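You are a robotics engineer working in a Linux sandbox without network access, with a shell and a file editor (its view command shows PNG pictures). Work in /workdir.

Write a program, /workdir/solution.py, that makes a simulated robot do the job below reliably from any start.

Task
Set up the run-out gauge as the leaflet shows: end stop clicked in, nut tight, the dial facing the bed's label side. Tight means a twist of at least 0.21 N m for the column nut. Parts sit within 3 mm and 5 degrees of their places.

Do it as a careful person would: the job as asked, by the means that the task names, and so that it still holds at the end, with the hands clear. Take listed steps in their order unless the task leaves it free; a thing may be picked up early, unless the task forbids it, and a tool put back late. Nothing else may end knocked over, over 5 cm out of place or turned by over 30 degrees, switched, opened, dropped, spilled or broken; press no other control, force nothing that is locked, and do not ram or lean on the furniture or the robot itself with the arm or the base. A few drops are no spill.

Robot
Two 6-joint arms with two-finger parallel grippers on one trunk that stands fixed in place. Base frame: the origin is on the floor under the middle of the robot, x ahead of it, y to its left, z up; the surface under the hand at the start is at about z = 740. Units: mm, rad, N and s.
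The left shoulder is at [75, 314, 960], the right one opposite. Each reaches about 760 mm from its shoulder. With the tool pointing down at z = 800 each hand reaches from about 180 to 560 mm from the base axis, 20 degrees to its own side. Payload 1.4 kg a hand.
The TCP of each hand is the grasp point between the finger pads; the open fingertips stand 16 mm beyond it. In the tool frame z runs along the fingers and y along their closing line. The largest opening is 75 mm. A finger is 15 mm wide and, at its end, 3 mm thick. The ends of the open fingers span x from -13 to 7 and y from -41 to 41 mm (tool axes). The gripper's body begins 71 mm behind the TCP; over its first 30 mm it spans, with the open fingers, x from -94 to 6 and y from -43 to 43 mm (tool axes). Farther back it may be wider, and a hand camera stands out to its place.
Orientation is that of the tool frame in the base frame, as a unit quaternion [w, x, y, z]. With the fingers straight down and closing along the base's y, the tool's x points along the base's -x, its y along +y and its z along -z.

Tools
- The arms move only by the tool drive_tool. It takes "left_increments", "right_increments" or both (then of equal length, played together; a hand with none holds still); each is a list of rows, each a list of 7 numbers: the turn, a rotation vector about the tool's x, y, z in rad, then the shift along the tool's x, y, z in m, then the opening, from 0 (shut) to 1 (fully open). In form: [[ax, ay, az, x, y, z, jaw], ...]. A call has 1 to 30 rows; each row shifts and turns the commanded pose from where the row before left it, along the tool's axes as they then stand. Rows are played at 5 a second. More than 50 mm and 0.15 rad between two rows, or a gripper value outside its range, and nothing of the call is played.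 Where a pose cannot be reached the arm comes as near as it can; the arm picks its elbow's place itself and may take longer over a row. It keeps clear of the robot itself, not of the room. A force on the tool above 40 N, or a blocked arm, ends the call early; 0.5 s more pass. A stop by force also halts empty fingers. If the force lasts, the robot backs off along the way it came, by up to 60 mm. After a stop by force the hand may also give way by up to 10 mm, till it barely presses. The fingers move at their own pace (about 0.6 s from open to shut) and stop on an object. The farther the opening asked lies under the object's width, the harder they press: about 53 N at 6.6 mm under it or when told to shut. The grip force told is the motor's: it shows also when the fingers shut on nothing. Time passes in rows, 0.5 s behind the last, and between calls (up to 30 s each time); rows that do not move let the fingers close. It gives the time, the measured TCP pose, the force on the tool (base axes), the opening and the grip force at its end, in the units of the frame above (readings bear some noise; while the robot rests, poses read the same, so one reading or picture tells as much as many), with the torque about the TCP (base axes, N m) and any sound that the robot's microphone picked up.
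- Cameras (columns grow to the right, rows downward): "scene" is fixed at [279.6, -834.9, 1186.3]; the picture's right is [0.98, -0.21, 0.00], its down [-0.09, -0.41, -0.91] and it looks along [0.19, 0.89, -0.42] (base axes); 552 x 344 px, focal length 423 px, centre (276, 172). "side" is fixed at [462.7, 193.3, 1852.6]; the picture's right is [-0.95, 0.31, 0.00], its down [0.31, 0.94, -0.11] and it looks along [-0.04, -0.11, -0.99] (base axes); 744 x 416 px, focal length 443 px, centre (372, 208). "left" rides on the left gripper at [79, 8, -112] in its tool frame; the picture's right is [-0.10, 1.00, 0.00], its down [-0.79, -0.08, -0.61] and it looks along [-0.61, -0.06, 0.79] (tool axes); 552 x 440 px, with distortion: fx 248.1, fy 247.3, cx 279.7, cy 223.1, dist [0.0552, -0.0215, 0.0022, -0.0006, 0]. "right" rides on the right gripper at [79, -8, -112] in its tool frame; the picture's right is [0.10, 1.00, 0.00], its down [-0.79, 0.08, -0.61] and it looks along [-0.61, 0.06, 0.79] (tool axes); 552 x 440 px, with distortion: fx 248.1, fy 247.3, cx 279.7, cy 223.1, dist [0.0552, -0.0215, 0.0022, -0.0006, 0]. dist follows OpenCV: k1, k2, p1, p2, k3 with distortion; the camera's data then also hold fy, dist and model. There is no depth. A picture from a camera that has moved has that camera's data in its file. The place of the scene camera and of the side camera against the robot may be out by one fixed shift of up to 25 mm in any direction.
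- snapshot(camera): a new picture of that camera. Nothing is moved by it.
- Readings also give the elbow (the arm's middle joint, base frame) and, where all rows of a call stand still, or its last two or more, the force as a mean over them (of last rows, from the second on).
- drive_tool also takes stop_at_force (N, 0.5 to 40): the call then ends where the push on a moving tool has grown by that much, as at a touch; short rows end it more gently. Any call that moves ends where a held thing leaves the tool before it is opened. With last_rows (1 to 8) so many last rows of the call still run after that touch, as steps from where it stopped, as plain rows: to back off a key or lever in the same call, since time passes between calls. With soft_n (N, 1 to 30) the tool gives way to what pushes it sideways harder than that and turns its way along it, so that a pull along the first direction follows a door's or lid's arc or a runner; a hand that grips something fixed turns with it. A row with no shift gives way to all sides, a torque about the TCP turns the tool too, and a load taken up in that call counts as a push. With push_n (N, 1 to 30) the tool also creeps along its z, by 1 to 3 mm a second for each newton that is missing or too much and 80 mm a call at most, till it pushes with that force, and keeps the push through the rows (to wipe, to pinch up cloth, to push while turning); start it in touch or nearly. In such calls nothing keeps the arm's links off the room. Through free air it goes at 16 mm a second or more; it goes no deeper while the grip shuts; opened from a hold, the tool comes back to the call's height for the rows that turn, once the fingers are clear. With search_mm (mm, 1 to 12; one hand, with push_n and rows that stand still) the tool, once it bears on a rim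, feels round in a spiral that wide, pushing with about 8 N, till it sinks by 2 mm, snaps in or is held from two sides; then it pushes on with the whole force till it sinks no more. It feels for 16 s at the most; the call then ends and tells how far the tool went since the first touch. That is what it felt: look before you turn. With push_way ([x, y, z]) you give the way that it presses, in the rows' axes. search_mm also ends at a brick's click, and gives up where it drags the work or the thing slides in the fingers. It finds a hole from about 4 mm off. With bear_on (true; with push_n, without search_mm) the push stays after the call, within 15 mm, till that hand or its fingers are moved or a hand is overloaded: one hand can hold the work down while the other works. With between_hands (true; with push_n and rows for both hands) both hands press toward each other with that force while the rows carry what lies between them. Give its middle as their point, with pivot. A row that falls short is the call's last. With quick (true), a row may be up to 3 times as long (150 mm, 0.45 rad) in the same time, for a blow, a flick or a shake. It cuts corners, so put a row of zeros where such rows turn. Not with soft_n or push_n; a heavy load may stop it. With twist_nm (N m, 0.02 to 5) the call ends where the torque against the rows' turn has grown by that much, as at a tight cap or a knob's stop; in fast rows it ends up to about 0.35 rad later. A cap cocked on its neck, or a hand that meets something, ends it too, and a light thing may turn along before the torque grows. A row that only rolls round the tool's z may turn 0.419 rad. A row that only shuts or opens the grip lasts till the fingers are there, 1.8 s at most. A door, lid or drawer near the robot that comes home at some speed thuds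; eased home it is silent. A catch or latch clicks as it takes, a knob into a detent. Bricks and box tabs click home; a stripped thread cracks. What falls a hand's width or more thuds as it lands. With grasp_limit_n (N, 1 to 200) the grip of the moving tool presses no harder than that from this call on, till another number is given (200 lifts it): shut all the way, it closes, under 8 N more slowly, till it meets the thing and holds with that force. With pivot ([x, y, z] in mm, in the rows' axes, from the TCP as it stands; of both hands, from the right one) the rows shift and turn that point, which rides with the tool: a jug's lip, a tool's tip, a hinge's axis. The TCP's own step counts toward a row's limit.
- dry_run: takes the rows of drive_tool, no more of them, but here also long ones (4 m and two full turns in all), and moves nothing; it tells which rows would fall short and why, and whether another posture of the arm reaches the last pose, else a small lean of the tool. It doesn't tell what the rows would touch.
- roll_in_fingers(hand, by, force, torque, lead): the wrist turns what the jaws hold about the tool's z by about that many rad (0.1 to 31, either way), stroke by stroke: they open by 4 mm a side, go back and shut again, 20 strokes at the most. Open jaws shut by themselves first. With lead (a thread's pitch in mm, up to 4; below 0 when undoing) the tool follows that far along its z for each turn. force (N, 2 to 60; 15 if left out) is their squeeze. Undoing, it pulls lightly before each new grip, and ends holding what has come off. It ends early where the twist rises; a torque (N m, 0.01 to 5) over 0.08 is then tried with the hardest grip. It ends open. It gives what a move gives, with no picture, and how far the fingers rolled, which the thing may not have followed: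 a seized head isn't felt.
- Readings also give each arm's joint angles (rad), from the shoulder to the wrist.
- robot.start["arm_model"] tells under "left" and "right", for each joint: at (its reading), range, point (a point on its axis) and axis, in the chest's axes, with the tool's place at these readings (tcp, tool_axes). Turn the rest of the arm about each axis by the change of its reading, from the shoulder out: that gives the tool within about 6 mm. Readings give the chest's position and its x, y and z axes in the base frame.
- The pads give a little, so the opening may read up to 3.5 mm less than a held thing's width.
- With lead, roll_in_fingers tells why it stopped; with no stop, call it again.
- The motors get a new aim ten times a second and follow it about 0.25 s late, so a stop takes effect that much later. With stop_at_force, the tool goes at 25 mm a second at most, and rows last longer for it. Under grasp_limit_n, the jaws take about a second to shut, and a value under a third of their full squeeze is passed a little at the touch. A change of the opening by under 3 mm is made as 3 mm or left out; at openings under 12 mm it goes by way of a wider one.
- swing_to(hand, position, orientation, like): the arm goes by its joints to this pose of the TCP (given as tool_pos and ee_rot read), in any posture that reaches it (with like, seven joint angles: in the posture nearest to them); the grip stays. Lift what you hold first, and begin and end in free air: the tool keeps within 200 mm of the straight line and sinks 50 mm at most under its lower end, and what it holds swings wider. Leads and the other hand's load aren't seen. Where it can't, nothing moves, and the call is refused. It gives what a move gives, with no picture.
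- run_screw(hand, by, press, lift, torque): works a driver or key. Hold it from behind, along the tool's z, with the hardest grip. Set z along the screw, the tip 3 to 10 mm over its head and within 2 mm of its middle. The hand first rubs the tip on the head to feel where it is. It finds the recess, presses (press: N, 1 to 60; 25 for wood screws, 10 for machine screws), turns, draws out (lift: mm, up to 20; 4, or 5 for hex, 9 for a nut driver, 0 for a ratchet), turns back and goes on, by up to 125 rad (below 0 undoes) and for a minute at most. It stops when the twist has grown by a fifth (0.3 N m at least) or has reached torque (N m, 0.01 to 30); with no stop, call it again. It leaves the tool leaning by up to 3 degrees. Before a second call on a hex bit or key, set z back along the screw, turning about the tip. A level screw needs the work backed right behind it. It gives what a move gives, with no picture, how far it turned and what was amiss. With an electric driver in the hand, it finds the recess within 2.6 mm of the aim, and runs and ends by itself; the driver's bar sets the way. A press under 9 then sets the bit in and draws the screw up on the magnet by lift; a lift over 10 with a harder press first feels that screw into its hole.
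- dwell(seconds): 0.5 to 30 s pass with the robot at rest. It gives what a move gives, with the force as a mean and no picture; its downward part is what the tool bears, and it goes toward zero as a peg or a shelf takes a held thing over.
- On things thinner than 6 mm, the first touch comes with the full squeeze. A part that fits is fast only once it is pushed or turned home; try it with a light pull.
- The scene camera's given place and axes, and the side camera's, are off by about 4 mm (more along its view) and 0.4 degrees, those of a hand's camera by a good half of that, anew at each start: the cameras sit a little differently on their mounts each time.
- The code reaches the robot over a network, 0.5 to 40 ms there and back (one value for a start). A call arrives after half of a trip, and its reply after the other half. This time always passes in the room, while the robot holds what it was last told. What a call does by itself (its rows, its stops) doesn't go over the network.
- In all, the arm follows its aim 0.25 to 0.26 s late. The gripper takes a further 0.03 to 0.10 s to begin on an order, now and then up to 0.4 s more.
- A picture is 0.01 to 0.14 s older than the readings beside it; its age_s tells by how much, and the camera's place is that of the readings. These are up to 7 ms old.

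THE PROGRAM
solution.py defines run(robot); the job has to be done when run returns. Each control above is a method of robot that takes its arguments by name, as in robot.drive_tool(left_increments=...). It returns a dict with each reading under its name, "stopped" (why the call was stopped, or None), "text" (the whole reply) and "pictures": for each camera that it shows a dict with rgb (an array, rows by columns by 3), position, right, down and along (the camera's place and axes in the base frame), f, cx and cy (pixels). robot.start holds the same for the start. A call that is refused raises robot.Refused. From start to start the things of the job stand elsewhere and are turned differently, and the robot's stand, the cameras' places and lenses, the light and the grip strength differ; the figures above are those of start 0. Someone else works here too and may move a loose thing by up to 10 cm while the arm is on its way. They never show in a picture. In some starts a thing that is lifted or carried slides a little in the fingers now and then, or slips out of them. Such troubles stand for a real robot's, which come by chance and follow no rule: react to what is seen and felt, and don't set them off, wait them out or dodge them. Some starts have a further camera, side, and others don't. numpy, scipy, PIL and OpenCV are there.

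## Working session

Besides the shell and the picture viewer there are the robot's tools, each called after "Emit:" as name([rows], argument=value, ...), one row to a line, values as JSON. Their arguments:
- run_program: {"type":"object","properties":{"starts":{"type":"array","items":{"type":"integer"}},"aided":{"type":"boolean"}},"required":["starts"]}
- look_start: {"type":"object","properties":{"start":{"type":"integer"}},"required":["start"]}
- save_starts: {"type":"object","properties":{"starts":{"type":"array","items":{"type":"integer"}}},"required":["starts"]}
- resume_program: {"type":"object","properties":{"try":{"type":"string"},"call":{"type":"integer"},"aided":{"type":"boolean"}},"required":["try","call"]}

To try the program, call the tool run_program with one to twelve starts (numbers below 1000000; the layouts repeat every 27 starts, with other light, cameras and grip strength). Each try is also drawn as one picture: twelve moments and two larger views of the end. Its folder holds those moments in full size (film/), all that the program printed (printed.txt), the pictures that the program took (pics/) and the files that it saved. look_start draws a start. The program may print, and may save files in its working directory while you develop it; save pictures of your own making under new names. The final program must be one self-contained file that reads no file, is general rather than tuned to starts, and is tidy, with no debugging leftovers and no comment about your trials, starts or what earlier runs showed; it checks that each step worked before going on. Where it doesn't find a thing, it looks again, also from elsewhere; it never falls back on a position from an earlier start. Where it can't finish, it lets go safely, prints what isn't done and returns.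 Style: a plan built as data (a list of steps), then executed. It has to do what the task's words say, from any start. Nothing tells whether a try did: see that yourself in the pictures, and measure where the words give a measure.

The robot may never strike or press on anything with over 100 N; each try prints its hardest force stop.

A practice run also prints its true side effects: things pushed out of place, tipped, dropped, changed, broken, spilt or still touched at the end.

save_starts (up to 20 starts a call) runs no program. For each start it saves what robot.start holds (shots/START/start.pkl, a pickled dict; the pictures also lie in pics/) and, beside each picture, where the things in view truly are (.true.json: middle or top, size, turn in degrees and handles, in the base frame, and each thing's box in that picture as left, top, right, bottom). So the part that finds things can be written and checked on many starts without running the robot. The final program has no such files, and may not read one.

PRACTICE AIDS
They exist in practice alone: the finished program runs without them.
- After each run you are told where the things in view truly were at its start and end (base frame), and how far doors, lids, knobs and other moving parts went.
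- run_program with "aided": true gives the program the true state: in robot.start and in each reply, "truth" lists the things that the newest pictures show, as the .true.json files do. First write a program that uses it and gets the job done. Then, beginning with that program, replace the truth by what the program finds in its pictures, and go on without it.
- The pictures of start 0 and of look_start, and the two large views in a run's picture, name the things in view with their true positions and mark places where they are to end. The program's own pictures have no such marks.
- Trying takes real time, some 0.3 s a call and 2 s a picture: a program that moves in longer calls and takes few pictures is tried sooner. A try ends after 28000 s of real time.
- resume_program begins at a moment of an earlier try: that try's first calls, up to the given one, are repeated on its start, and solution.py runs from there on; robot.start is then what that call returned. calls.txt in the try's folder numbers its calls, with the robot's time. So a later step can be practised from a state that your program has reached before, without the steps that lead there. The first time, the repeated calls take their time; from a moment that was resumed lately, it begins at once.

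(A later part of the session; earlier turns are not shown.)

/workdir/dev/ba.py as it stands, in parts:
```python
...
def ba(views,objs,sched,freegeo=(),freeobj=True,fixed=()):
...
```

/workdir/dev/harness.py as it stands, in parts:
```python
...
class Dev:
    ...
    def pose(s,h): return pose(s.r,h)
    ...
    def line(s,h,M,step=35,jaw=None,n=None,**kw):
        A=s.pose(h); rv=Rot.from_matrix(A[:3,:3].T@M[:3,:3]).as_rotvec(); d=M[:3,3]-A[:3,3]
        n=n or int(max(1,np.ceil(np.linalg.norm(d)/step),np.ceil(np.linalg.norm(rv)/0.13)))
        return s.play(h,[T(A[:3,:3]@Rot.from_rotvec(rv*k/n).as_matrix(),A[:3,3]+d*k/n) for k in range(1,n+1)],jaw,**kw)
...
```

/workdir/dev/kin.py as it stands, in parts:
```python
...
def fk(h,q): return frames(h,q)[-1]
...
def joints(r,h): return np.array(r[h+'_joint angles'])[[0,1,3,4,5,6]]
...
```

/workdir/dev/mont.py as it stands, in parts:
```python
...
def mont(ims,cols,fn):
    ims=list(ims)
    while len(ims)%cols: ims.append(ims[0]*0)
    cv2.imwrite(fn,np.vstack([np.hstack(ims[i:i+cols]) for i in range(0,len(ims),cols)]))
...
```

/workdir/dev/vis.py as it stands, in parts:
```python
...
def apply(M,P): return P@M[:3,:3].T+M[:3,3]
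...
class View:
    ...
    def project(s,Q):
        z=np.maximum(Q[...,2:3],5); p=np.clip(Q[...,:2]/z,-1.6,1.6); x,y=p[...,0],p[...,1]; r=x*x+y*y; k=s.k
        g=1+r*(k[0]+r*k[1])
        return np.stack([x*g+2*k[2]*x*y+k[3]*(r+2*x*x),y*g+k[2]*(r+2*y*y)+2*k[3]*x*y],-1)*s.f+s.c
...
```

```bash
cd /workdir; cat dev/ba.py; cat dev/mont.py; cat tools_truth.py; cat runs/008_start19/printed.txt
```

```text
import sys,pickle,time,json,os
for f in ('kin','vis','geo'): exec(open(f'dev/{f}.py').read())
from mont import mont
if os.path.exists('dev/geo.json'):
    for k,v in json.load(open('dev/geo.json')).items(): GEO[k][1].update(v)
def build(): return {k:f(p).done() for k,(f,p) in GEO.items()}
def fingermask(v):
    m=np.zeros(v.rgb.shape[:2],'u1')
    for P in ([(212,180),(222,190),(208,345),(100,380),(70,315),(110,255)],[(345,180),(332,195),(335,345),(420,400),(490,320),(430,250)],[(130,295),(430,295),(450,440),(120,440)]):
        cv2.fillPoly(m,[np.array(P)],1)
    return cv2.dilate(m,np.ones((7,7),'u1'))
def gather(v,objs,S):
    out=[]; near=[(k,M) for k,M in objs]
    for o,(k,M) in enumerate(objs):
        q=apply(inv(v.pose),M[:3,3])
        if q[2]<30 or np.linalg.norm(q)>480: continue
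        i,P,Q,uv,n,L=visible(v,v.pose,S[k],M,[(S[a],b,1.) for a,b in objs if b is not M and np.linalg.norm(b[:3,3]-M[:3,3])<260])
        ok=v.mask[uv[:,1].astype(int),uv[:,0].astype(int)]==0
        if ok.sum()>30: out.append((o,i[ok],P[ok],Q[ok],uv[ok],n[ok],L[ok]))
    return out
def coarse(v,objs,S,R=30):
    G=gather(v,objs,S)
    if not G: return
    uv=np.vstack([g[4] for g in G]); n=np.vstack([g[5] for g in G])
    im=cv2.GaussianBlur(v.img,(0,0),1.5); gx,gy=cv2.Sobel(im,-1,1,0)/8,cv2.Sobel(im,-1,0,1)/8
    sel=np.random.RandomState(0).permutation(len(uv))[:400]; uv,n=uv[sel],n[sel]
    best=(-1,); Q=np.vstack([g[3] for g in G])[sel]
    for rz in (-3,-1.5,0,1.5,3):
        a=np.arange(-R,R+1,2)/248.; A,B=np.meshgrid(a,a); rv=np.c_[A.ravel(),B.ravel(),np.full(A.size,rz*D)]
        Rm=Rot.from_rotvec(rv).as_matrix(); p=v.project(np.einsum('nj,kji->kni',Q,Rm))
        g=np.linalg.norm(v.at(p,gx)*n[:,:1]+v.at(p,gy)*n[:,1:],axis=-1); g2=np.linalg.norm(v.at(p,gy)*n[:,:1]-v.at(p,gx)*n[:,1:],axis=-1)
        sc=((g-g2)/(g+g2+4)).mean(1); j=sc.argmax()
        if sc[j]>best[0]: best=(sc[j],Rm[j])
    v.pose=v.pose@T(best[1])
def jac_point(v,Q,n):
    z=Q[:,2]; return np.c_[n[:,0]*v.f[0]/z,n[:,1]*v.f[1]/z,-(n[:,0]*v.f[0]*Q[:,0]+n[:,1]*v.f[1]*Q[:,1])/z/z]
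def match(v,uv,n,R,sig):
    off,g=v.steps(uv,n,R); sc=g/(g+12)*np.exp(-.5*(off/max(sig*1.5,1))**2); j=sc.argmax(1); k=np.arange(len(j))
    r,g=off[k,j],g[k,j]; w=g*g/(g*g+8**2)/(1+(r/sig)**2)**2
    return np.where(g>0,r,0),w*(g>2.5)
def ba(views,objs,sched,freegeo=(),freeobj=True,fixed=()):
    obj0=[M.copy() for k,M in objs]
    for R,sig in sched:
        S=build(); names=[(k,a) for k in freegeo for a in GEO[k][1] if (k,a) not in fixed]; SP={}
        for k,a in names:
            for e in (.01,-.01):
                p=dict(GEO[k][1]); p[a]+=e
                try:
                    s=GEO[k][0](p).done(S[k].keep)
                    if len(s.posts)==len(S[k].posts): SP[k,a]=(s,e); break
                except IndexError: pass
        nv,no=len(views)*6,len(objs)*3; n_=nv+no+len(names); H=np.zeros((n_,n_)); b=np.zeros(n_); st=[]
        for c,v in enumerate(views):
            v.st=[0,0,0]
            for o,i,P,Q,uv,n,L in gather(v,objs,S):
                k,M=objs[o]; r,w=match(v,uv,n,R,sig); w=w*np.minimum(1,L*S[k].step*248/Q[:,2]/2)
                Jq=jac_point(v,Q,n); Jo=Jq@(inv(v.pose)@M)[:3,:3]
                cols=list(range(6*c,6*c+6))+list(range(nv+3*o,nv+3*o+3)); J=[-Jq,-np.cross(Q,Jq),Jo[:,:2],np.cross(P,Jo)[:,2:]]
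                eye=apply(inv(M),v.pose[:3,3])
                for m,key in enumerate(names):
                    if key[0]==k and key in SP:
                        s,e=SP[key]; J.append((((s.samples(eye)[0][i]-P)/e)*Jo).sum(1)[:,None]); cols.append(nv+no+m)
                J=np.hstack(J); H[np.ix_(cols,cols)]+=J.T@(J*w[:,None])/.25; b[cols]+=J.T@(w*r)/.25
                v.st=[v.st[0]+w.sum(),v.st[1]+(w*r*r).sum(),v.st[2]+len(w)]
            sl=np.arange(6*c,6*c+6); pw=1/np.r_[[8.]*3,[.06]*3]**2; H[sl,sl]+=pw; b[sl]-=pw*logm(inv(v.told)@v.pose)
            v.H=H[6*c:6*c+6,6*c:6*c+6].copy()
        for o,(k,M) in enumerate(objs):
            sl=np.arange(nv+3*o,nv+3*o+3); pw=1/np.array([.4,.4,.006])**2*(1 if freeobj else 1e6)*(.01 if k=='dial' else 1); H[sl,sl]+=pw; b[sl]-=pw*logm(inv(obj0[o])@M)[[0,1,5]]
        sl=np.arange(nv+no,n_); H[sl,sl]+=2
        x=np.linalg.solve(H,b)
        for c,v in enumerate(views): v.pose=v.pose@expm(x[6*c:6*c+6])
        for o in range(len(objs)): d=x[nv+3*o:nv+3*o+3]; objs[o][1]=objs[o][1]@expm([d[0],d[1],0,0,0,d[2]])
        for m,(k,a) in enumerate(names): GEO[k][1][a]+=float(np.clip(x[nv+no+m],-1.5,1.5))
        t=np.sum([v.st for v in views],0); print(R,sig,'rms %.3f inl %.3f'%(np.sqrt(t[1]/t[0]),t[0]/t[2]),flush=True)
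def show(views,objs,idx,box,k=3,cols=3,fn='v/t.png'):
    S=build(); ims=[]
    for i in idx:
        im=overlay(views[i],views[i].pose,[(S[a],M) for a,M in objs],k,box).copy(); cv2.putText(im,str(i),(5,20),0,.7,(0,255,255),2); ims.append(im)
    mont(ims,cols,fn)
# ---- arm error model: q_true = q + off + gain*tau + eps
def twists(h,q):
    F=frames(h,q); s=SG[h]
    ax=np.array([F[0][:3,2]*s,F[1][:3,1],F[2][:3,1],F[3][:3,1],-s*F[4][:3,0],-s*F[5][:3,2]]); pt=np.array([f[:3,3] for f in F[:6]])
    return F,ax,pt
def gravity(h,q):
    F,ax,pt=twists(h,q)
    ms=[(1,1.3,apply(F[1],np.array([0,0,132.]))),(2,1.0,apply(F[2],np.array([125,0,55.]))),(3,.45,apply(F[3],np.array([0,0,-55.]))),(4,.4,apply(F[4],np.array([0,0,-35.]))),(5,.7,apply(F[6],np.array([-40,0,-90.])))]
    return np.array([sum(m*9.81*np.cross(c-pt[j],[0,0,-1.])@ax[j] for k,m,c in ms if k>=j) for j in range(6)])/1000
NP=29
def cam_model(v,th):
    dq=th[:6]+th[6:12]*v.tau+v.eps+th[23:29]*v.dirn
    return T(None,BASE[v.h])@expm(np.r_[th[18:23],0])@T(None,-BASE[v.h])@fk(v.h,v.q+dq)@inv(fk(v.h,v.q))@v.told@expm(th[12:18])
def cam_jac(v,th):
    dq=th[:6]+th[6:12]*v.tau+v.eps+th[23:29]*v.dirn; F,ax,pt=twists(v.h,v.q+dq); R=v.pose[:3,:3]
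    Jq=np.c_[np.cross(ax,v.pose[:3,3]-pt)@R,ax@R].T
    E=np.eye(3)[:2]; return np.c_[Jq,Jq*v.tau,np.eye(6),np.r_[R.T,np.zeros((3,3))],np.c_[np.cross(E,v.pose[:3,3]-BASE[v.h])@R,E@R].T,Jq*v.dirn],Jq
def mkviews(L,run=0):
    V=[]; last={}
    for e in L:
        v=View(e['pic']); v.h=e['cam']; v.q=joints(e['r'],v.h); v.tau=gravity(v.h,v.q); v.eps=np.zeros(6); v.mask=fingermask(v); v.key=(run,v.h); v.e=e; v.dirn=e.get('dirn',np.tanh((v.q-last.get(v.h,v.q))/.01)); last[v.h]=v.q; V.append(v)
    return V
PRI=np.r_[[2.5*D]*6,np.array([.01,.3,.3,.8,.8,.8])*D,[2.]*3,[.25*D]*3,[10.]*3,[.5*D]*2,[.3*D]*6]
def ba_arm(views,objs,TH,sched,freegeo=(),fixed=(),seps=.2,objw=1):
    obj0=[M.copy() for k,M in objs]; keys=list(TH)
    for R,sig in sched:
        S=build(); names=[(k,a) for k in freegeo for a in GEO[k][1] if (k,a) not in fixed]; SP={}
        for k,a in names:
            for e in (.01,-.01):
                p=dict(GEO[k][1]); p[a]+=e
                try:
                    s=GEO[k][0](p).done(S[k].keep)
                    if len(s.posts)==len(S[k].posts): SP[k,a]=(s,e); break
                except IndexError: pass
        nv,no=len(views)*6,len(objs)*3; na=nv+no+len(names); n_=na+NP*len(keys); H=np.zeros((n_,n_)); b=np.zeros(n_)
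        for c,v in enumerate(views):
            v.st=[1e-9,0,0]; v.pose=cam_model(v,TH[v.key]); Ja,Je=cam_jac(v,TH[v.key]); a0=na+NP*keys.index(v.key)
            for o,i,P,Q,uv,n,L in gather(v,objs,S):
                k,M=objs[o]; r,w=match(v,uv,n,R,sig); w=w*np.minimum(1,L*S[k].step*248/Q[:,2]/2)
                Jq=jac_point(v,Q,n); Jo=Jq@(inv(v.pose)@M)[:3,:3]; Jc=np.c_[-Jq,-np.cross(Q,Jq)]
                cols=list(range(6*c,6*c+6))+list(range(a0,a0+NP))+list(range(nv+3*o,nv+3*o+3)); J=[Jc@Je,Jc@Ja,Jo[:,:2],np.cross(P,Jo)[:,2:]]
                eye=apply(inv(M),v.pose[:3,3])
                for m,key in enumerate(names):
                    if key[0]==k and key in SP:
                        s,e=SP[key]; J.append((((s.samples(eye)[0][i]-P)/e)*Jo).sum(1)[:,None]); cols.append(nv+no+m)
                J=np.hstack(J); H[np.ix_(cols,cols)]+=J.T@(J*w[:,None])/sig**2/2; b[cols]+=J.T@(w*r)/sig**2/2
                v.st=[v.st[0]+w.sum(),v.st[1]+(w*r*r).sum(),v.st[2]+len(w)]
            sl=np.arange(6*c,6*c+6); pw=1/(seps*D)**2; H[sl,sl]+=pw; b[sl]-=pw*v.eps
        for o,(k,M) in enumerate(objs):
            sl=np.arange(nv+3*o,nv+3*o+3); pw=1/np.array([.4,.4,.006])**2*(.01 if k=='dial' else 1)*objw; H[sl,sl]+=pw; b[sl]-=pw*logm(inv(obj0[o])@M)[[0,1,5]]
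        for m,k in enumerate(keys):
            sl=np.arange(na+NP*m,na+NP*m+NP); H[sl,sl]+=1/PRI**2; b[sl]-=TH[k]/PRI**2
        sl=np.arange(nv+no,na); H[sl,sl]+=.3
        x=np.linalg.solve(H,b)
        for m,k in enumerate(keys): TH[k]=TH[k]+x[na+NP*m:na+NP*m+NP]
        for c,v in enumerate(views): v.eps=v.eps+x[6*c:6*c+6]; v.pose=cam_model(v,TH[v.key])
        for o in range(len(objs)): d=x[nv+3*o:nv+3*o+3]; objs[o][1]=objs[o][1]@expm([d[0],d[1],0,0,0,d[2]])
        for m,(k,a) in enumerate(names): GEO[k][1][a]+=float(np.clip(x[nv+no+m],-1.5,1.5))
        t=np.sum([v.st for v in views],0); print(R,sig,'rms %.3f inl %.3f'%(np.sqrt(t[1]/t[0]),t[0]/t[2]),flush=True)
    return np.sqrt(np.diag(np.linalg.inv(H)))[na:].reshape(-1,NP)
def pth(TH,sd=None):
    u=np.r_[[1/D]*12,1,1,1,[1/D]*3,1,1,1,[1/D]*8]
    for m,k in enumerate(TH):
        print(k,*[f'{n} {x}' for n,x in zip(('off','grav','mount','base','dirn'),np.split(TH[k]*u,[6,12,18,23]))])
        if sd is not None: print('   sd',sd[m]*u)
def pgeo():
    for k,(f,p) in GEO.items(): print(k,' '.join('%s=%.1f'%x for x in p.items()))
def reacquire(views,objs,TH,sd):
    S=build(); rng=np.random.default_rng(0)
    for c,v in enumerate(views):
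        v.eps=np.zeros(6); v.pose=cam_model(v,TH[v.key]); G=gather(v,objs,S)
        if not G: continue
        Q,uv,n=[np.vstack([g[k] for g in G]) for k in (3,4,5)]; w=np.concatenate([g[6] for g in G])/Q[:,2]
        sel=rng.choice(len(uv),min(350,len(uv)),replace=False,p=w/w.sum()); Q,uv,n=Q[sel],uv[sel],n[sel]
        J=jac2(v,Q); Jc=np.concatenate([-J,-np.cross(Q[:,None],J)],-1)@cam_jac(v,TH[v.key])[1]
        v.eps,v.score=search(v,uv,n,Jc,np.diag((np.array(sd)*D)**2),rng); del v.fields
        v.pose=cam_model(v,TH[v.key])
def peps(views):
    last={}
    for i,v in enumerate(views):
        dq=v.q-last.get(v.key,v.q); last[v.key]=v.q
        print('%2d %s %.2f'%(i,v.h[0],v.st[0]/max(v.st[2],1)),'eps',v.eps/D,'dq',dq,'tau',v.tau[1:])
import pickle,sys,cv2,numpy as np
def mont(ims,cols,fn):
    ims=list(ims)
    while len(ims)%cols: ims.append(ims[0]*0)
    cv2.imwrite(fn,np.vstack([np.hstack(ims[i:i+cols]) for i in range(0,len(ims),cols)]))
if __name__=='__main__':
    L=pickle.load(open(sys.argv[1]+'/log.pkl','rb')); tags=sys.argv[2].split(','); x0,y0,x1,y1,k,cols=map(float,sys.argv[3].split(','))
    ims=[]
    for i,e in enumerate(L):
        if e['tag'] in tags or str(i) in tags:
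            im=cv2.resize(e['pic']['rgb'][int(y0):int(y1),int(x0):int(x1),::-1],None,fx=k,fy=k,interpolation=cv2.INTER_CUBIC)
            if len(sys.argv)>4: im=(255*(im/255.)**float(sys.argv[4])).astype(np.uint8)
            cv2.putText(im,str(i),(5,20),0,0.7,(0,255,255),2); ims.append(im)
    mont(ims,int(cols),'v/t.png')
import json,glob,sys
def truth(s):
    T={}
    L=[]
    for f in sorted(glob.glob(f'shots/{s}/pics/*.true.json')):
        for t in json.load(open(f))['things']:
            k=(t['name'],tuple(t['centre']))
            if k not in T: T[k]=t; L.append(t)
    return L
if __name__=='__main__':
  for s in range(0,30):
    L=truth(s)
    print('---',s)
    for t in sorted(L,key=lambda t:t['name']): print('  ',t['name'],t['centre'],t['size'],t['yaw'],t['tilt'])
arrive [ 1.2  -3.1   5.6  -0.06 -0.5  -0.77]
axis 0 step 0.5 err [ 0.7 -0.1 -0.6 -0.4 -0.9 -0.4  0.3 -0.2  0.2  1. ] other max [3.8  5.9  0.06 0.51 0.77]
axis 0 step -0.5 err [ 1.5  1.9  2.4  1.4  1.9  2.4  1.3  0.4 -0.1  0.2 -0.1 -0.4 -0.7 -0.2  0.3  0.   0.6  1.1  0.6  0.2] other max [3.3  3.8  0.3  0.62 0.84]
axis 0 step 0.5 err [-0.5 -1.  -1.3 -1.8 -0.7 -0.5 -0.3  0.7  0.2 -0.3] other max [2.2  3.8  0.16 0.38 0.63]
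axis 1 step 0.5 err [-2.3 -2.1 -2.9 -3.6 -3.4 -3.5 -4.  -4.3 -4.1 -3.5] other max [1.6  4.9  0.18 0.59 0.55]
axis 1 step -0.5 err [-3.  -3.  -2.6 -2.3 -2.  -2.3 -1.7 -1.6 -1.1 -0.8 -1.3 -0.7 -0.2 -1.  -0.5 -1.5 -1.  -2.  -1.4 -1.6] other max [1.6  4.9  0.26 0.6  0.66]
axis 1 step 0.5 err [-1.9 -1.8 -2.5 -1.4 -2.8 -2.9 -3.  -3.7 -3.8 -4.1] other max [1.4  4.5  0.26 0.59 0.58]
axis 2 step 0.5 err [ 3.9  3.5  2.9  2.2  1.2  0.8  0.3 -0.2 -0.7 -1.2] other max [1.4  4.1  0.18 0.59 0.44]
axis 2 step -0.5 err [-0.7 -0.1  0.2  0.8  1.5  2.   2.8  3.3  3.8  3.8  4.3  4.7  5.2  5.8  5.7  6.2  5.9  5.7  6.4  6.1] other max [1.2  3.7  0.16 0.5  0.41]
axis 2 step 0.5 err [5.6 5.1 4.6 4.1 3.7 3.1 2.7 2.1 1.4 0.9] other max [0.9  3.7  0.06 0.5  0.41]
dither 2 [-0.55 -2.88 -1.83  0.16  0.09 -0.37] [-0.25 -1.88  0.07  0.16  0.09 -0.37]
dither 2 [-0.18 -3.09 -0.38  0.16  0.09 -0.37] [-0.28 -1.29 -0.48  0.27  0.07 -0.33]
dither 2 [ 0.1  -3.4  -0.19  0.27  0.07 -0.33] [-0.3  -1.3  -0.89  0.3   0.07 -0.44]
dither 2 [ 0.42 -1.24  1.19  0.3   0.07 -0.44] [ 0.62  0.06  0.59  0.25 -0.04 -0.33]
dither 4 [-0.77 -0.03 -1.73  0.29  0.18 -0.34] [-0.37 -1.63 -0.33  0.21  0.19 -0.48]
dither 4 [-2.04 -1.21  0.49  0.27  0.07 -0.33] [ 0.76 -0.01  2.49  0.06 -0.26 -0.26]
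dither 4 [-0.74 -1.6   3.57  0.1  -0.27 -0.37] [ 0.56 -2.2   4.47  0.1  -0.41 -0.49]
dither 4 [ 1.12 -2.87  6.53  0.05 -0.52 -0.38] [ 0.92 -1.77  4.63  0.06 -0.48 -0.36]
time: 141.3
left_tool_pos: [559.9, 440.0, 761.3]
left_ee_rot: [0.253, -0.167, 0.952, 0.045]
left_contact_force: [1.6, -0.5, 2.4]
left_torque: [0.0, 0.05, 0.05]
left_grip_width: 0.0
left_finger_force: 35.9
left_joint angles: [-0.265, 0.888, 0.0, 1.484, 0.251, 1.613, 0.07]
left_elbow: [277.0, 359.0, 1125.9]
right_tool_pos: [306.2, -295.2, 947.6]
right_ee_rot: [0.177, -0.014, 0.984, 0.012]
right_contact_force: [0.8, -0.2, 0.2]
right_torque: [0.0, -0.01, 0.0]
right_grip_width: 74.9
right_finger_force: 0.1
right_joint angles: [0.007, -0.257, 0.0, 2.175, 0.867, 1.546, -0.017]
right_elbow: [13.0, -300.1, 1214.9]
left joints allow a turn about the tool's z of: [2.094, -1.92]
chest position: [0.0, 0.2, 960.0]
chest axes: [[1.0, 0.0, 0.0], [0.0, 1.0, 0.0001], [0.0, -0.0001, 1.0]]
stopped in row 10 (left hand): the force on the tool changed by as much as was asked; the commanded pose now lies on the row's line, as far along as the tool got
-1 [559.3, 440.0, 761.4] [-0.7, -0.3, 1.0] [0.0, -0.04, 0.03] None
-1 [559.3, 440.0, 761.3] [-0.5, -0.8, 1.8] [0.01, -0.01, 0.0] None
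-2 [559.2, 440.1, 761.2] [-0.7, 0.2, 1.6] [0.0, 0.0, 0.01] None
-2 [559.2, 440.1, 761.0] [-1.6, 0.4, 4.4] [0.01, 0.02, 0.0] None
-2 [559.3, 439.9, 760.9] [-0.2, -0.8, 3.3] [-0.02, 0.06, 0.01] None
-2 [559.2, 440.1, 760.6] [-2.7, -0.7, 4.8] [0.01, 0.01, -0.02] None
-2 [559.2, 440.1, 760.5] [-2.1, -0.6, 5.4] [0.03, 0.04, -0.01] None
-2 [559.2, 440.1, 760.3] [-2.5, -0.7, 4.5] [0.0, 0.08, -0.01] None
2 [559.2, 440.1, 760.4] [-2.3, -0.8, 4.8] [0.02, 0.07, 0.0] None
2 [559.2, 440.1, 760.6] [-2.7, -1.1, 4.8] [0.0, 0.09, 0.01] None
2 [559.3, 440.0, 760.7] [-2.3, -0.6, 5.6] [-0.03, 0.06, 0.0] None
2 [559.3, 440.0, 760.9] [-0.9, 0.0, 4.5] [-0.01, 0.08, 0.0] None
2 [559.3, 440.0, 761.1] [-1.5, -0.3, 3.0] [0.05, 0.02, 0.01] None
2 [559.3, 440.5, 761.0] [-0.2, 0.1, 2.1] [-0.01, 0.09, -0.02] None
2 [559.4, 440.1, 761.2] [-0.3, 0.4, 0.8] [0.01, 0.06, 0.04] None
2 [559.4, 440.2, 761.3] [0.2, 0.2, 0.3] [-0.01, 0.02, 0.0] None
2 [559.4, 440.1, 761.5] [0.2, 0.9, -1.0] [0.01, -0.02, 0.02] None
2 [558.2, 440.2, 762.2] [0.7, -0.3, -0.5] [0.0, -0.05, -0.01] None
```

View /workdir/start0/pics/000_scene.png

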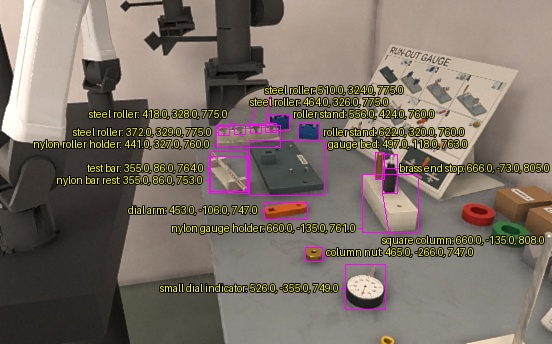

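View /workdir/v/s0_side.png

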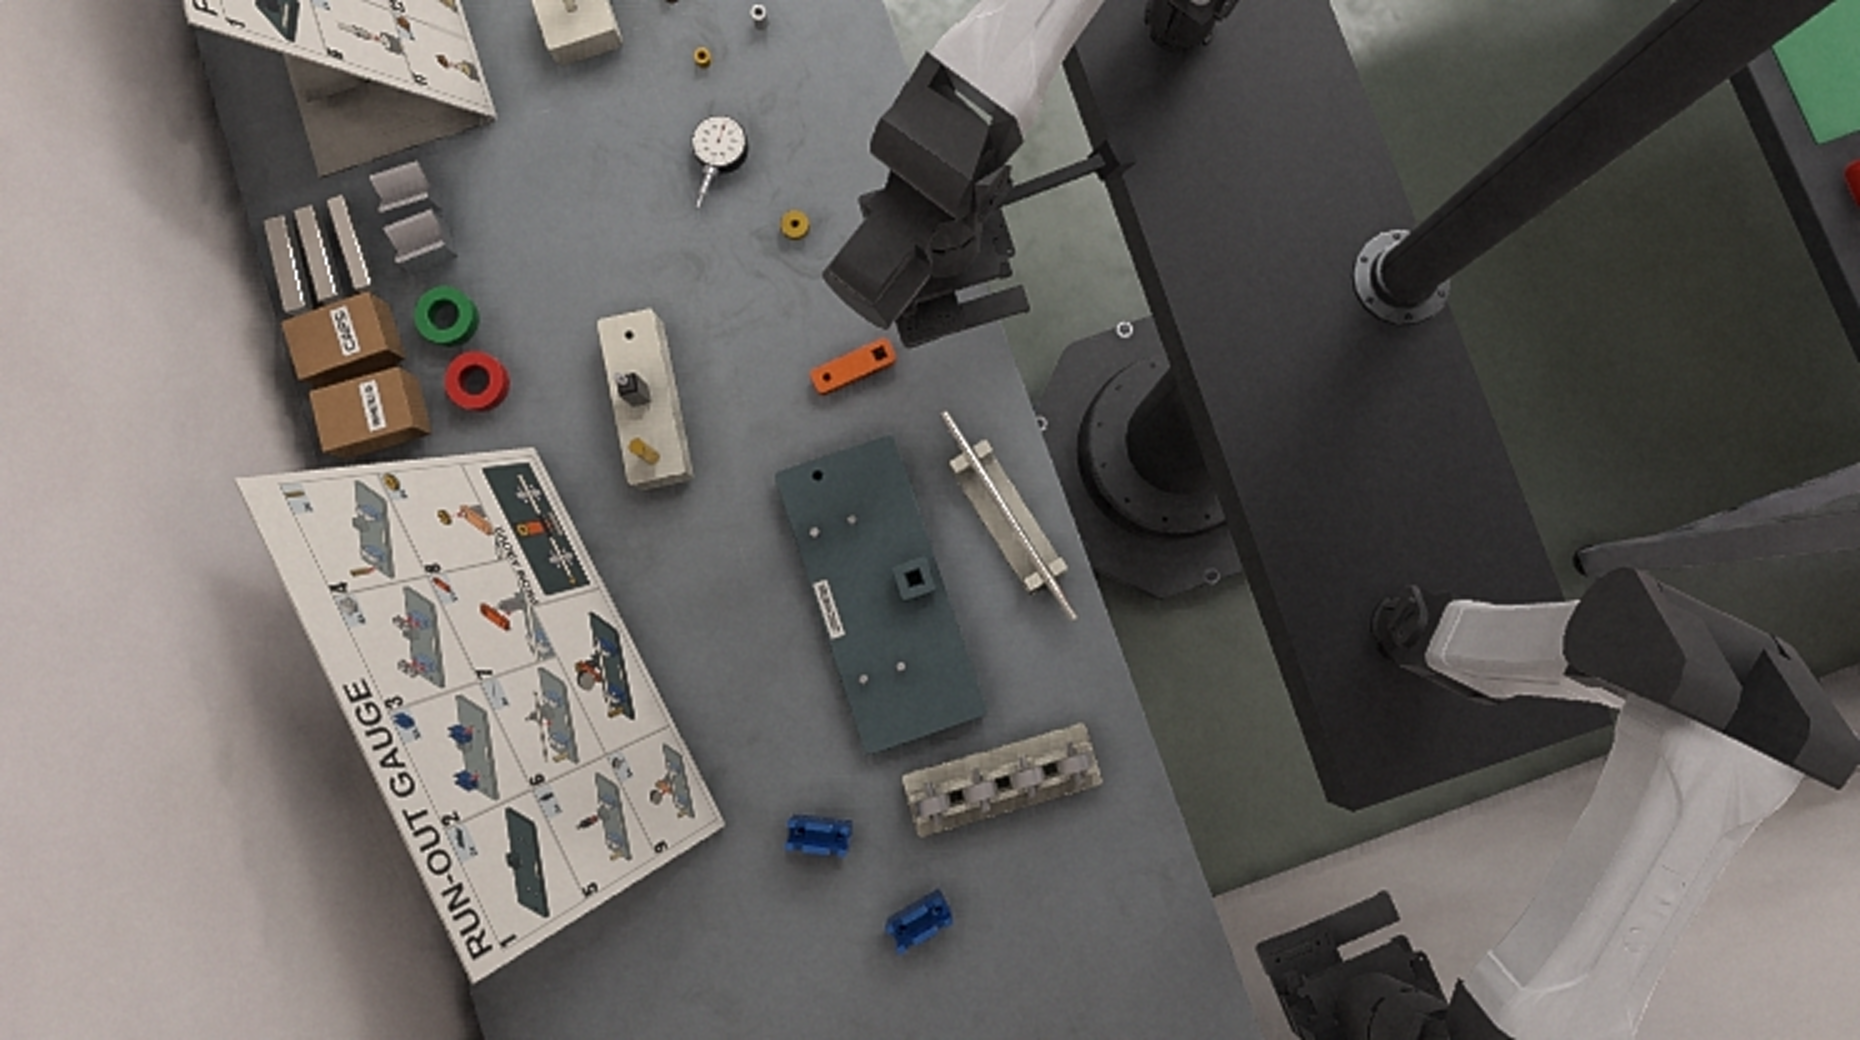

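```bash
cd /workdir; python3 dev/mont.py runs/008_start19 grip 0,0,552,300,1.6,2 0.6; python3 -c "
import pickle
L=pickle.load(open('runs/008_start19/log.pkl','rb'))
for e in L: print(e['tag'],e['cam'],e['r']['left_tool_pos'],e['r']['left_ee_rot'],e['r']['right_tool_pos'])
"
```

```text
grip right [328.6, 81.1, 900.2] [0.0, 0.001, 1.0, -0.003] [340.8, -14.4, 984.8]
grip right [328.7, 81.3, 900.3] [-0.001, 0.0, 1.0, -0.003] [344.6, 18.3, 964.0]
grip right [328.8, 81.4, 900.2] [-0.001, -0.001, 1.0, -0.003] [297.1, 7.2, 980.2]
grip right [331.0, 79.2, 898.2] [-0.003, 0.705, 0.709, 0.002] [348.6, -46.4, 978.2]
grip right [331.0, 79.2, 898.2] [-0.003, 0.705, 0.709, 0.002] [348.6, -46.5, 978.2]
grip right [331.0, 79.2, 898.2] [-0.003, 0.705, 0.709, 0.002] [348.6, -46.5, 978.2]
```

View /workdir/v/t.png

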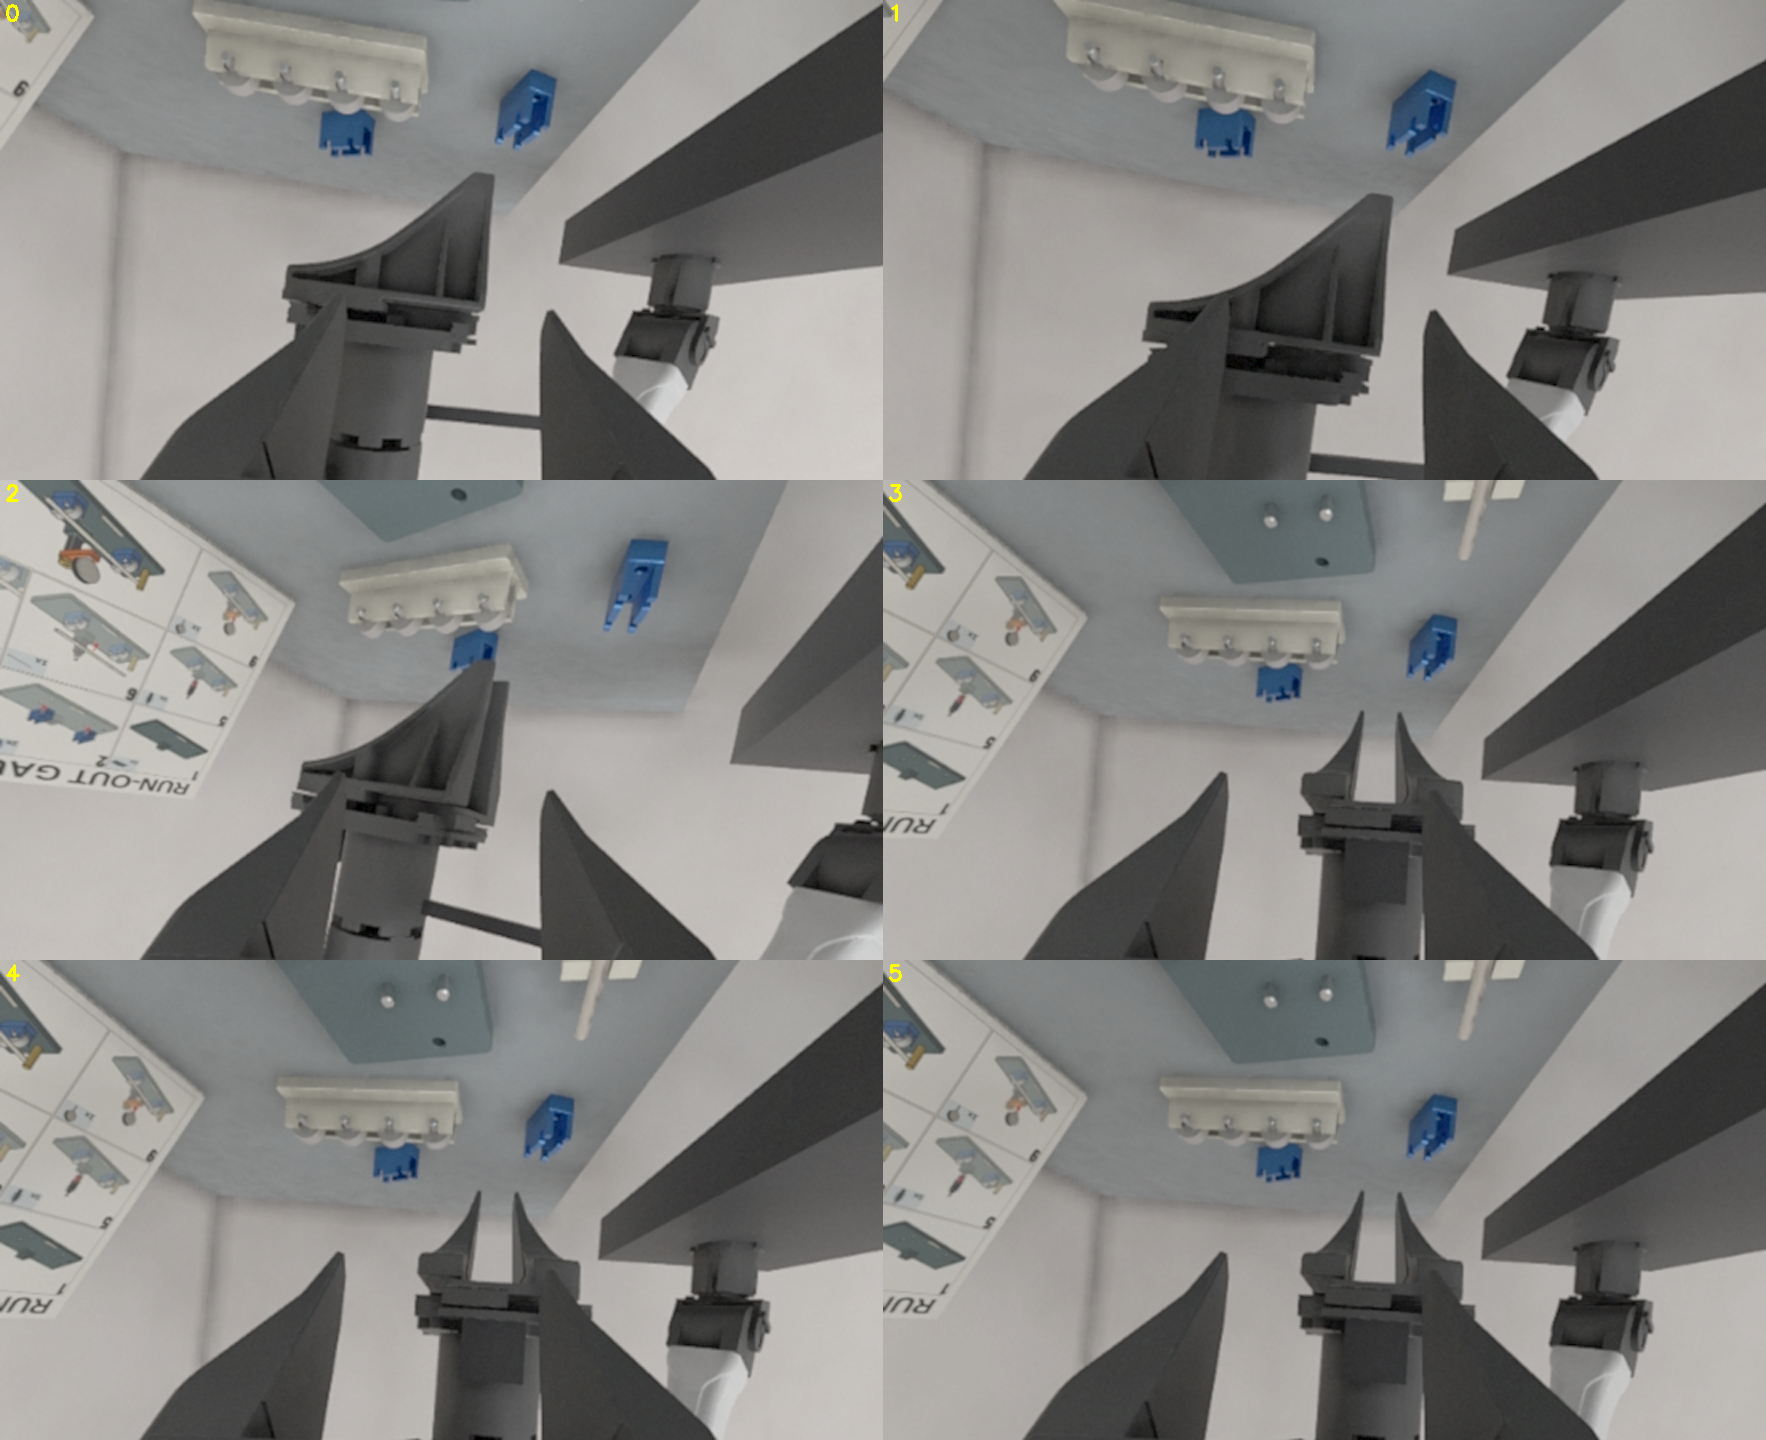

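```bash
cd /workdir; cat > dev/g1.py <<'E'
import sys; sys.path.insert(0,'dev')
exec(open('dev/ba.py').read())
L=pickle.load(open('runs/008_start19/log.pkl','rb'))
def rect(e,plane,off,fn):
    v=View(e['pic']); M=pose(e['r'],'left'); k=5
    a,b=np.meshgrid(np.arange(-130,130,1/k),np.arange(-170,50,1/k))
    P=np.stack([a,0*a+off,b],-1) if plane=='xz' else np.stack([0*a+off,a,b],-1)
    uv=v.project(apply(inv(v.pose)@M,P)); im=(255*(np.clip(v.at(uv),0,255)/255)**.5).astype('u1')[...,::-1].copy()
    for x in range(-120,130,20):
        cv2.line(im,((x+130)*k,0),((x+130)*k,2000),(0,255,255),1); cv2.putText(im,str(x),((x+130)*k,15),0,.5,(0,0,255),1)
    for z in range(-160,50,20):
        cv2.line(im,(0,(z+170)*k),(2000,(z+170)*k),(0,255,255),1); cv2.putText(im,str(z),(0,(z+170)*k),0,.5,(0,0,255),1)
    return cv2.resize(im,None,fx=.72,fy=.72,interpolation=cv2.INTER_AREA)
mont([rect(L[0],'xz',-14,0),rect(L[3],'yz',5,0)],2,'v/t.png')
E
python3 dev/g1.py
```

```text
(no output)
```

View /workdir/v/t.png

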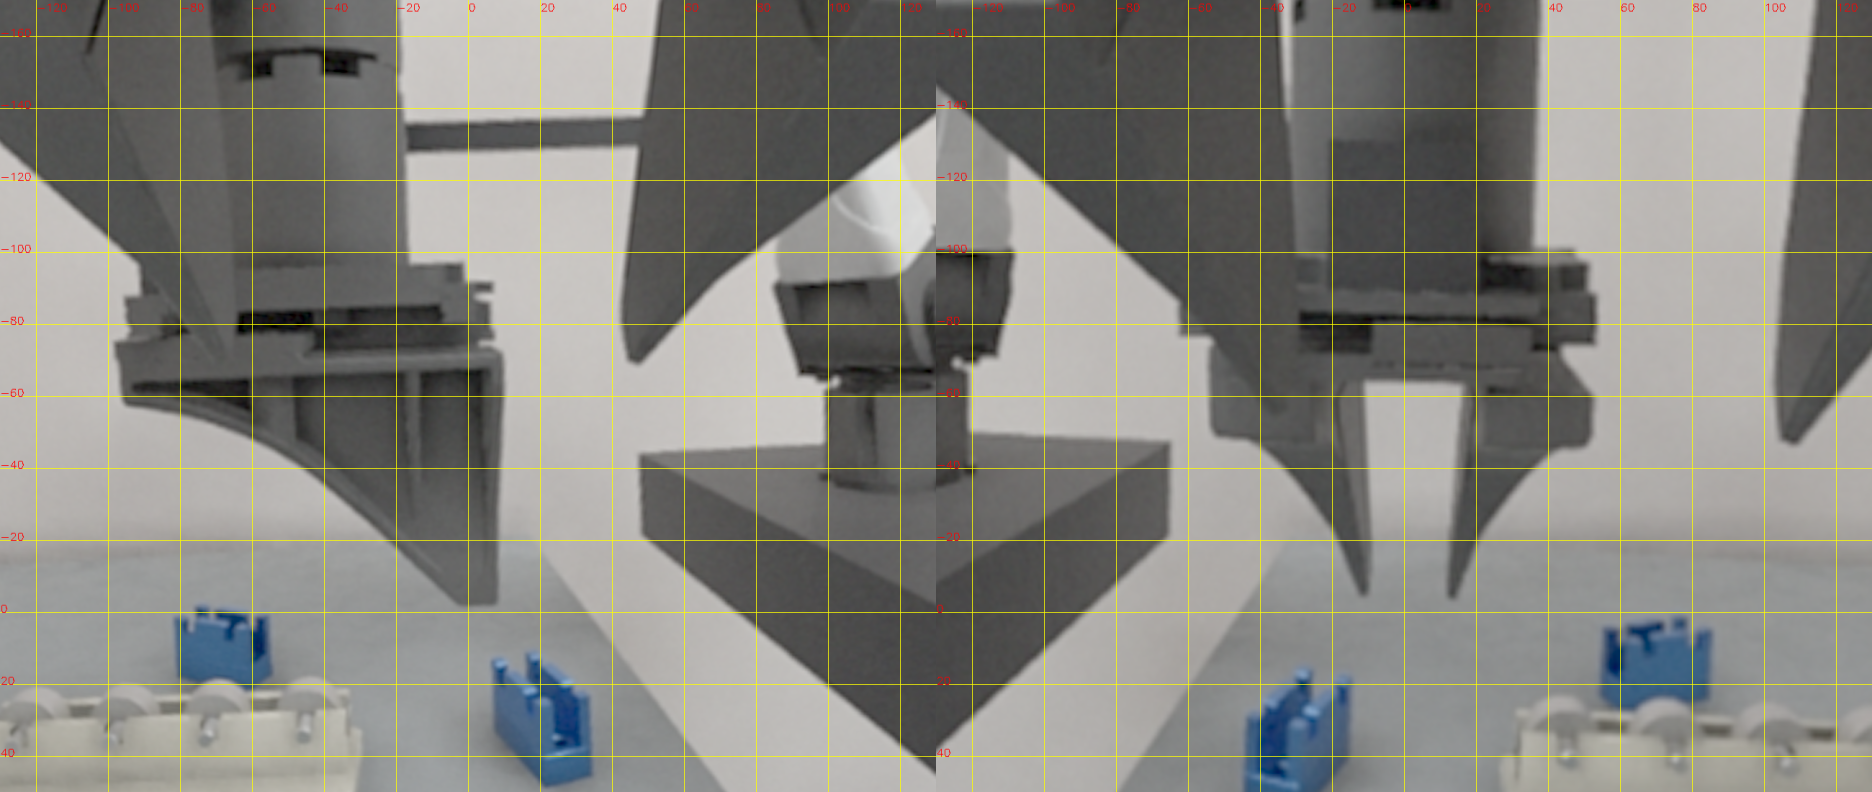

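```bash
cd /workdir
python3 dev/mont.py runs/007_start19 jaw 60,150,500,440,2,2 0.5; python3 - <<'E'
import pickle,numpy as np
exec(open('dev/kin.py').read())
for s in range(0,40,3):
    r=pickle.load(open(f'shots/{s}/start.pkl','rb'))
    print(s,[np.abs(fk(h,joints(r,h))[:3,3]-r[h+'_tool_pos']).max().round(1) for h in ('left','right')],r['chest position'],list(r['pictures']))
print(r['arm_model']['left'])
print(r.keys())
E
```

```text
0 [np.float64(0.4), np.float64(0.3)] [0.0, 0.0, 960.0] ['scene', 'right', 'left', 'side']
3 [np.float64(0.3), np.float64(0.5)] [0.1, 0.2, 960.1] ['scene', 'right', 'left', 'side']
6 [np.float64(0.3), np.float64(0.1)] [-0.1, 0.1, 959.9] ['scene', 'right', 'left', 'side']
9 [np.float64(0.1), np.float64(0.2)] [-0.2, -0.1, 960.1] ['scene', 'right', 'left', 'side']
12 [np.float64(0.2), np.float64(0.2)] [0.1, 0.3, 960.1] ['scene', 'right', 'left', 'side']
15 [np.float64(0.2), np.float64(0.2)] [-0.1, 0.2, 959.9] ['scene', 'right', 'left', 'side']
18 [np.float64(0.3), np.float64(0.1)] [-0.0, -0.0, 960.0] ['scene', 'right', 'left', 'side']
21 [np.float64(0.5), np.float64(0.3)] [-0.2, 0.1, 960.1] ['scene', 'right', 'left', 'side']
24 [np.float64(0.3), np.float64(0.4)] [0.1, 0.1, 960.1] ['scene', 'right', 'left', 'side']
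27 [np.float64(0.3), np.float64(0.6)] [0.1, 0.1, 960.1] ['scene', 'right', 'left', 'side']
30 [np.float64(0.4), np.float64(0.2)] [0.1, 0.1, 959.9] ['scene', 'right', 'left', 'side']
33 [np.float64(0.5), np.float64(0.3)] [0.1, 0.0, 960.2] ['scene', 'right', 'left', 'side']
36 [np.float64(0.3), np.float64(0.1)] [-0.1, -0.1, 960.0] ['scene', 'right', 'left', 'side']
39 [np.float64(0.5), np.float64(0.4)] [-0.1, 0.0, 960.0] ['scene', 'right', 'left', 'side']
{'at': [-0.69831, 0.06877, 0.0, 1.66766, 1.39312, 1.58528, -0.69918], 'range': [[-2.58309, 3.01942], [-1.53589, 2.05949], [0.0, 0.0], [0.03491, 3.05433], [-1.53589, 1.53589], [0.03491, 3.10669], [-2.05949, 2.05949]], 'point': [[60.0, 300.0, -40.9], [75.3, 312.8, 0.0], [75.3, 312.8, 0.0], [89.2, 324.5, 263.4], [281.9, 486.2, 282.2], [312.8, 512.2, 208.6], [282.5, 487.5, 172.9]], 'axis': [[0.0, 0.0, -1.0], [-0.6429, 0.7659, 0.0], [0.0, 0.0, 0.0], [-0.6429, 0.7659, 0.0], [-0.6429, 0.7659, 0.0], [0.7659, 0.6429, 0.012], [0.0002, -0.0189, 0.9998]], 'slides': [False, False, False, False, False, False, False], 'tcp': [238.5, 490.0, 41.9], 'tool_axes': [[-1.0, 0.0008, 0.0002], [0.0008, 0.9998, 0.0189], [-0.0002, 0.0189, -0.9998]]}
dict_keys(['stopped', 'text', 'time', 'left_tool_pos', 'left_ee_rot', 'left_contact_force', 'left_torque', 'left_grip_width', 'left_finger_force', 'left_joint angles', 'left_elbow', 'right_tool_pos', 'right_ee_rot', 'right_contact_force', 'right_torque', 'right_grip_width', 'right_finger_force', 'right_joint angles', 'right_elbow', 'chest position', 'chest axes', 'pictures', 'arm_model'])
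```

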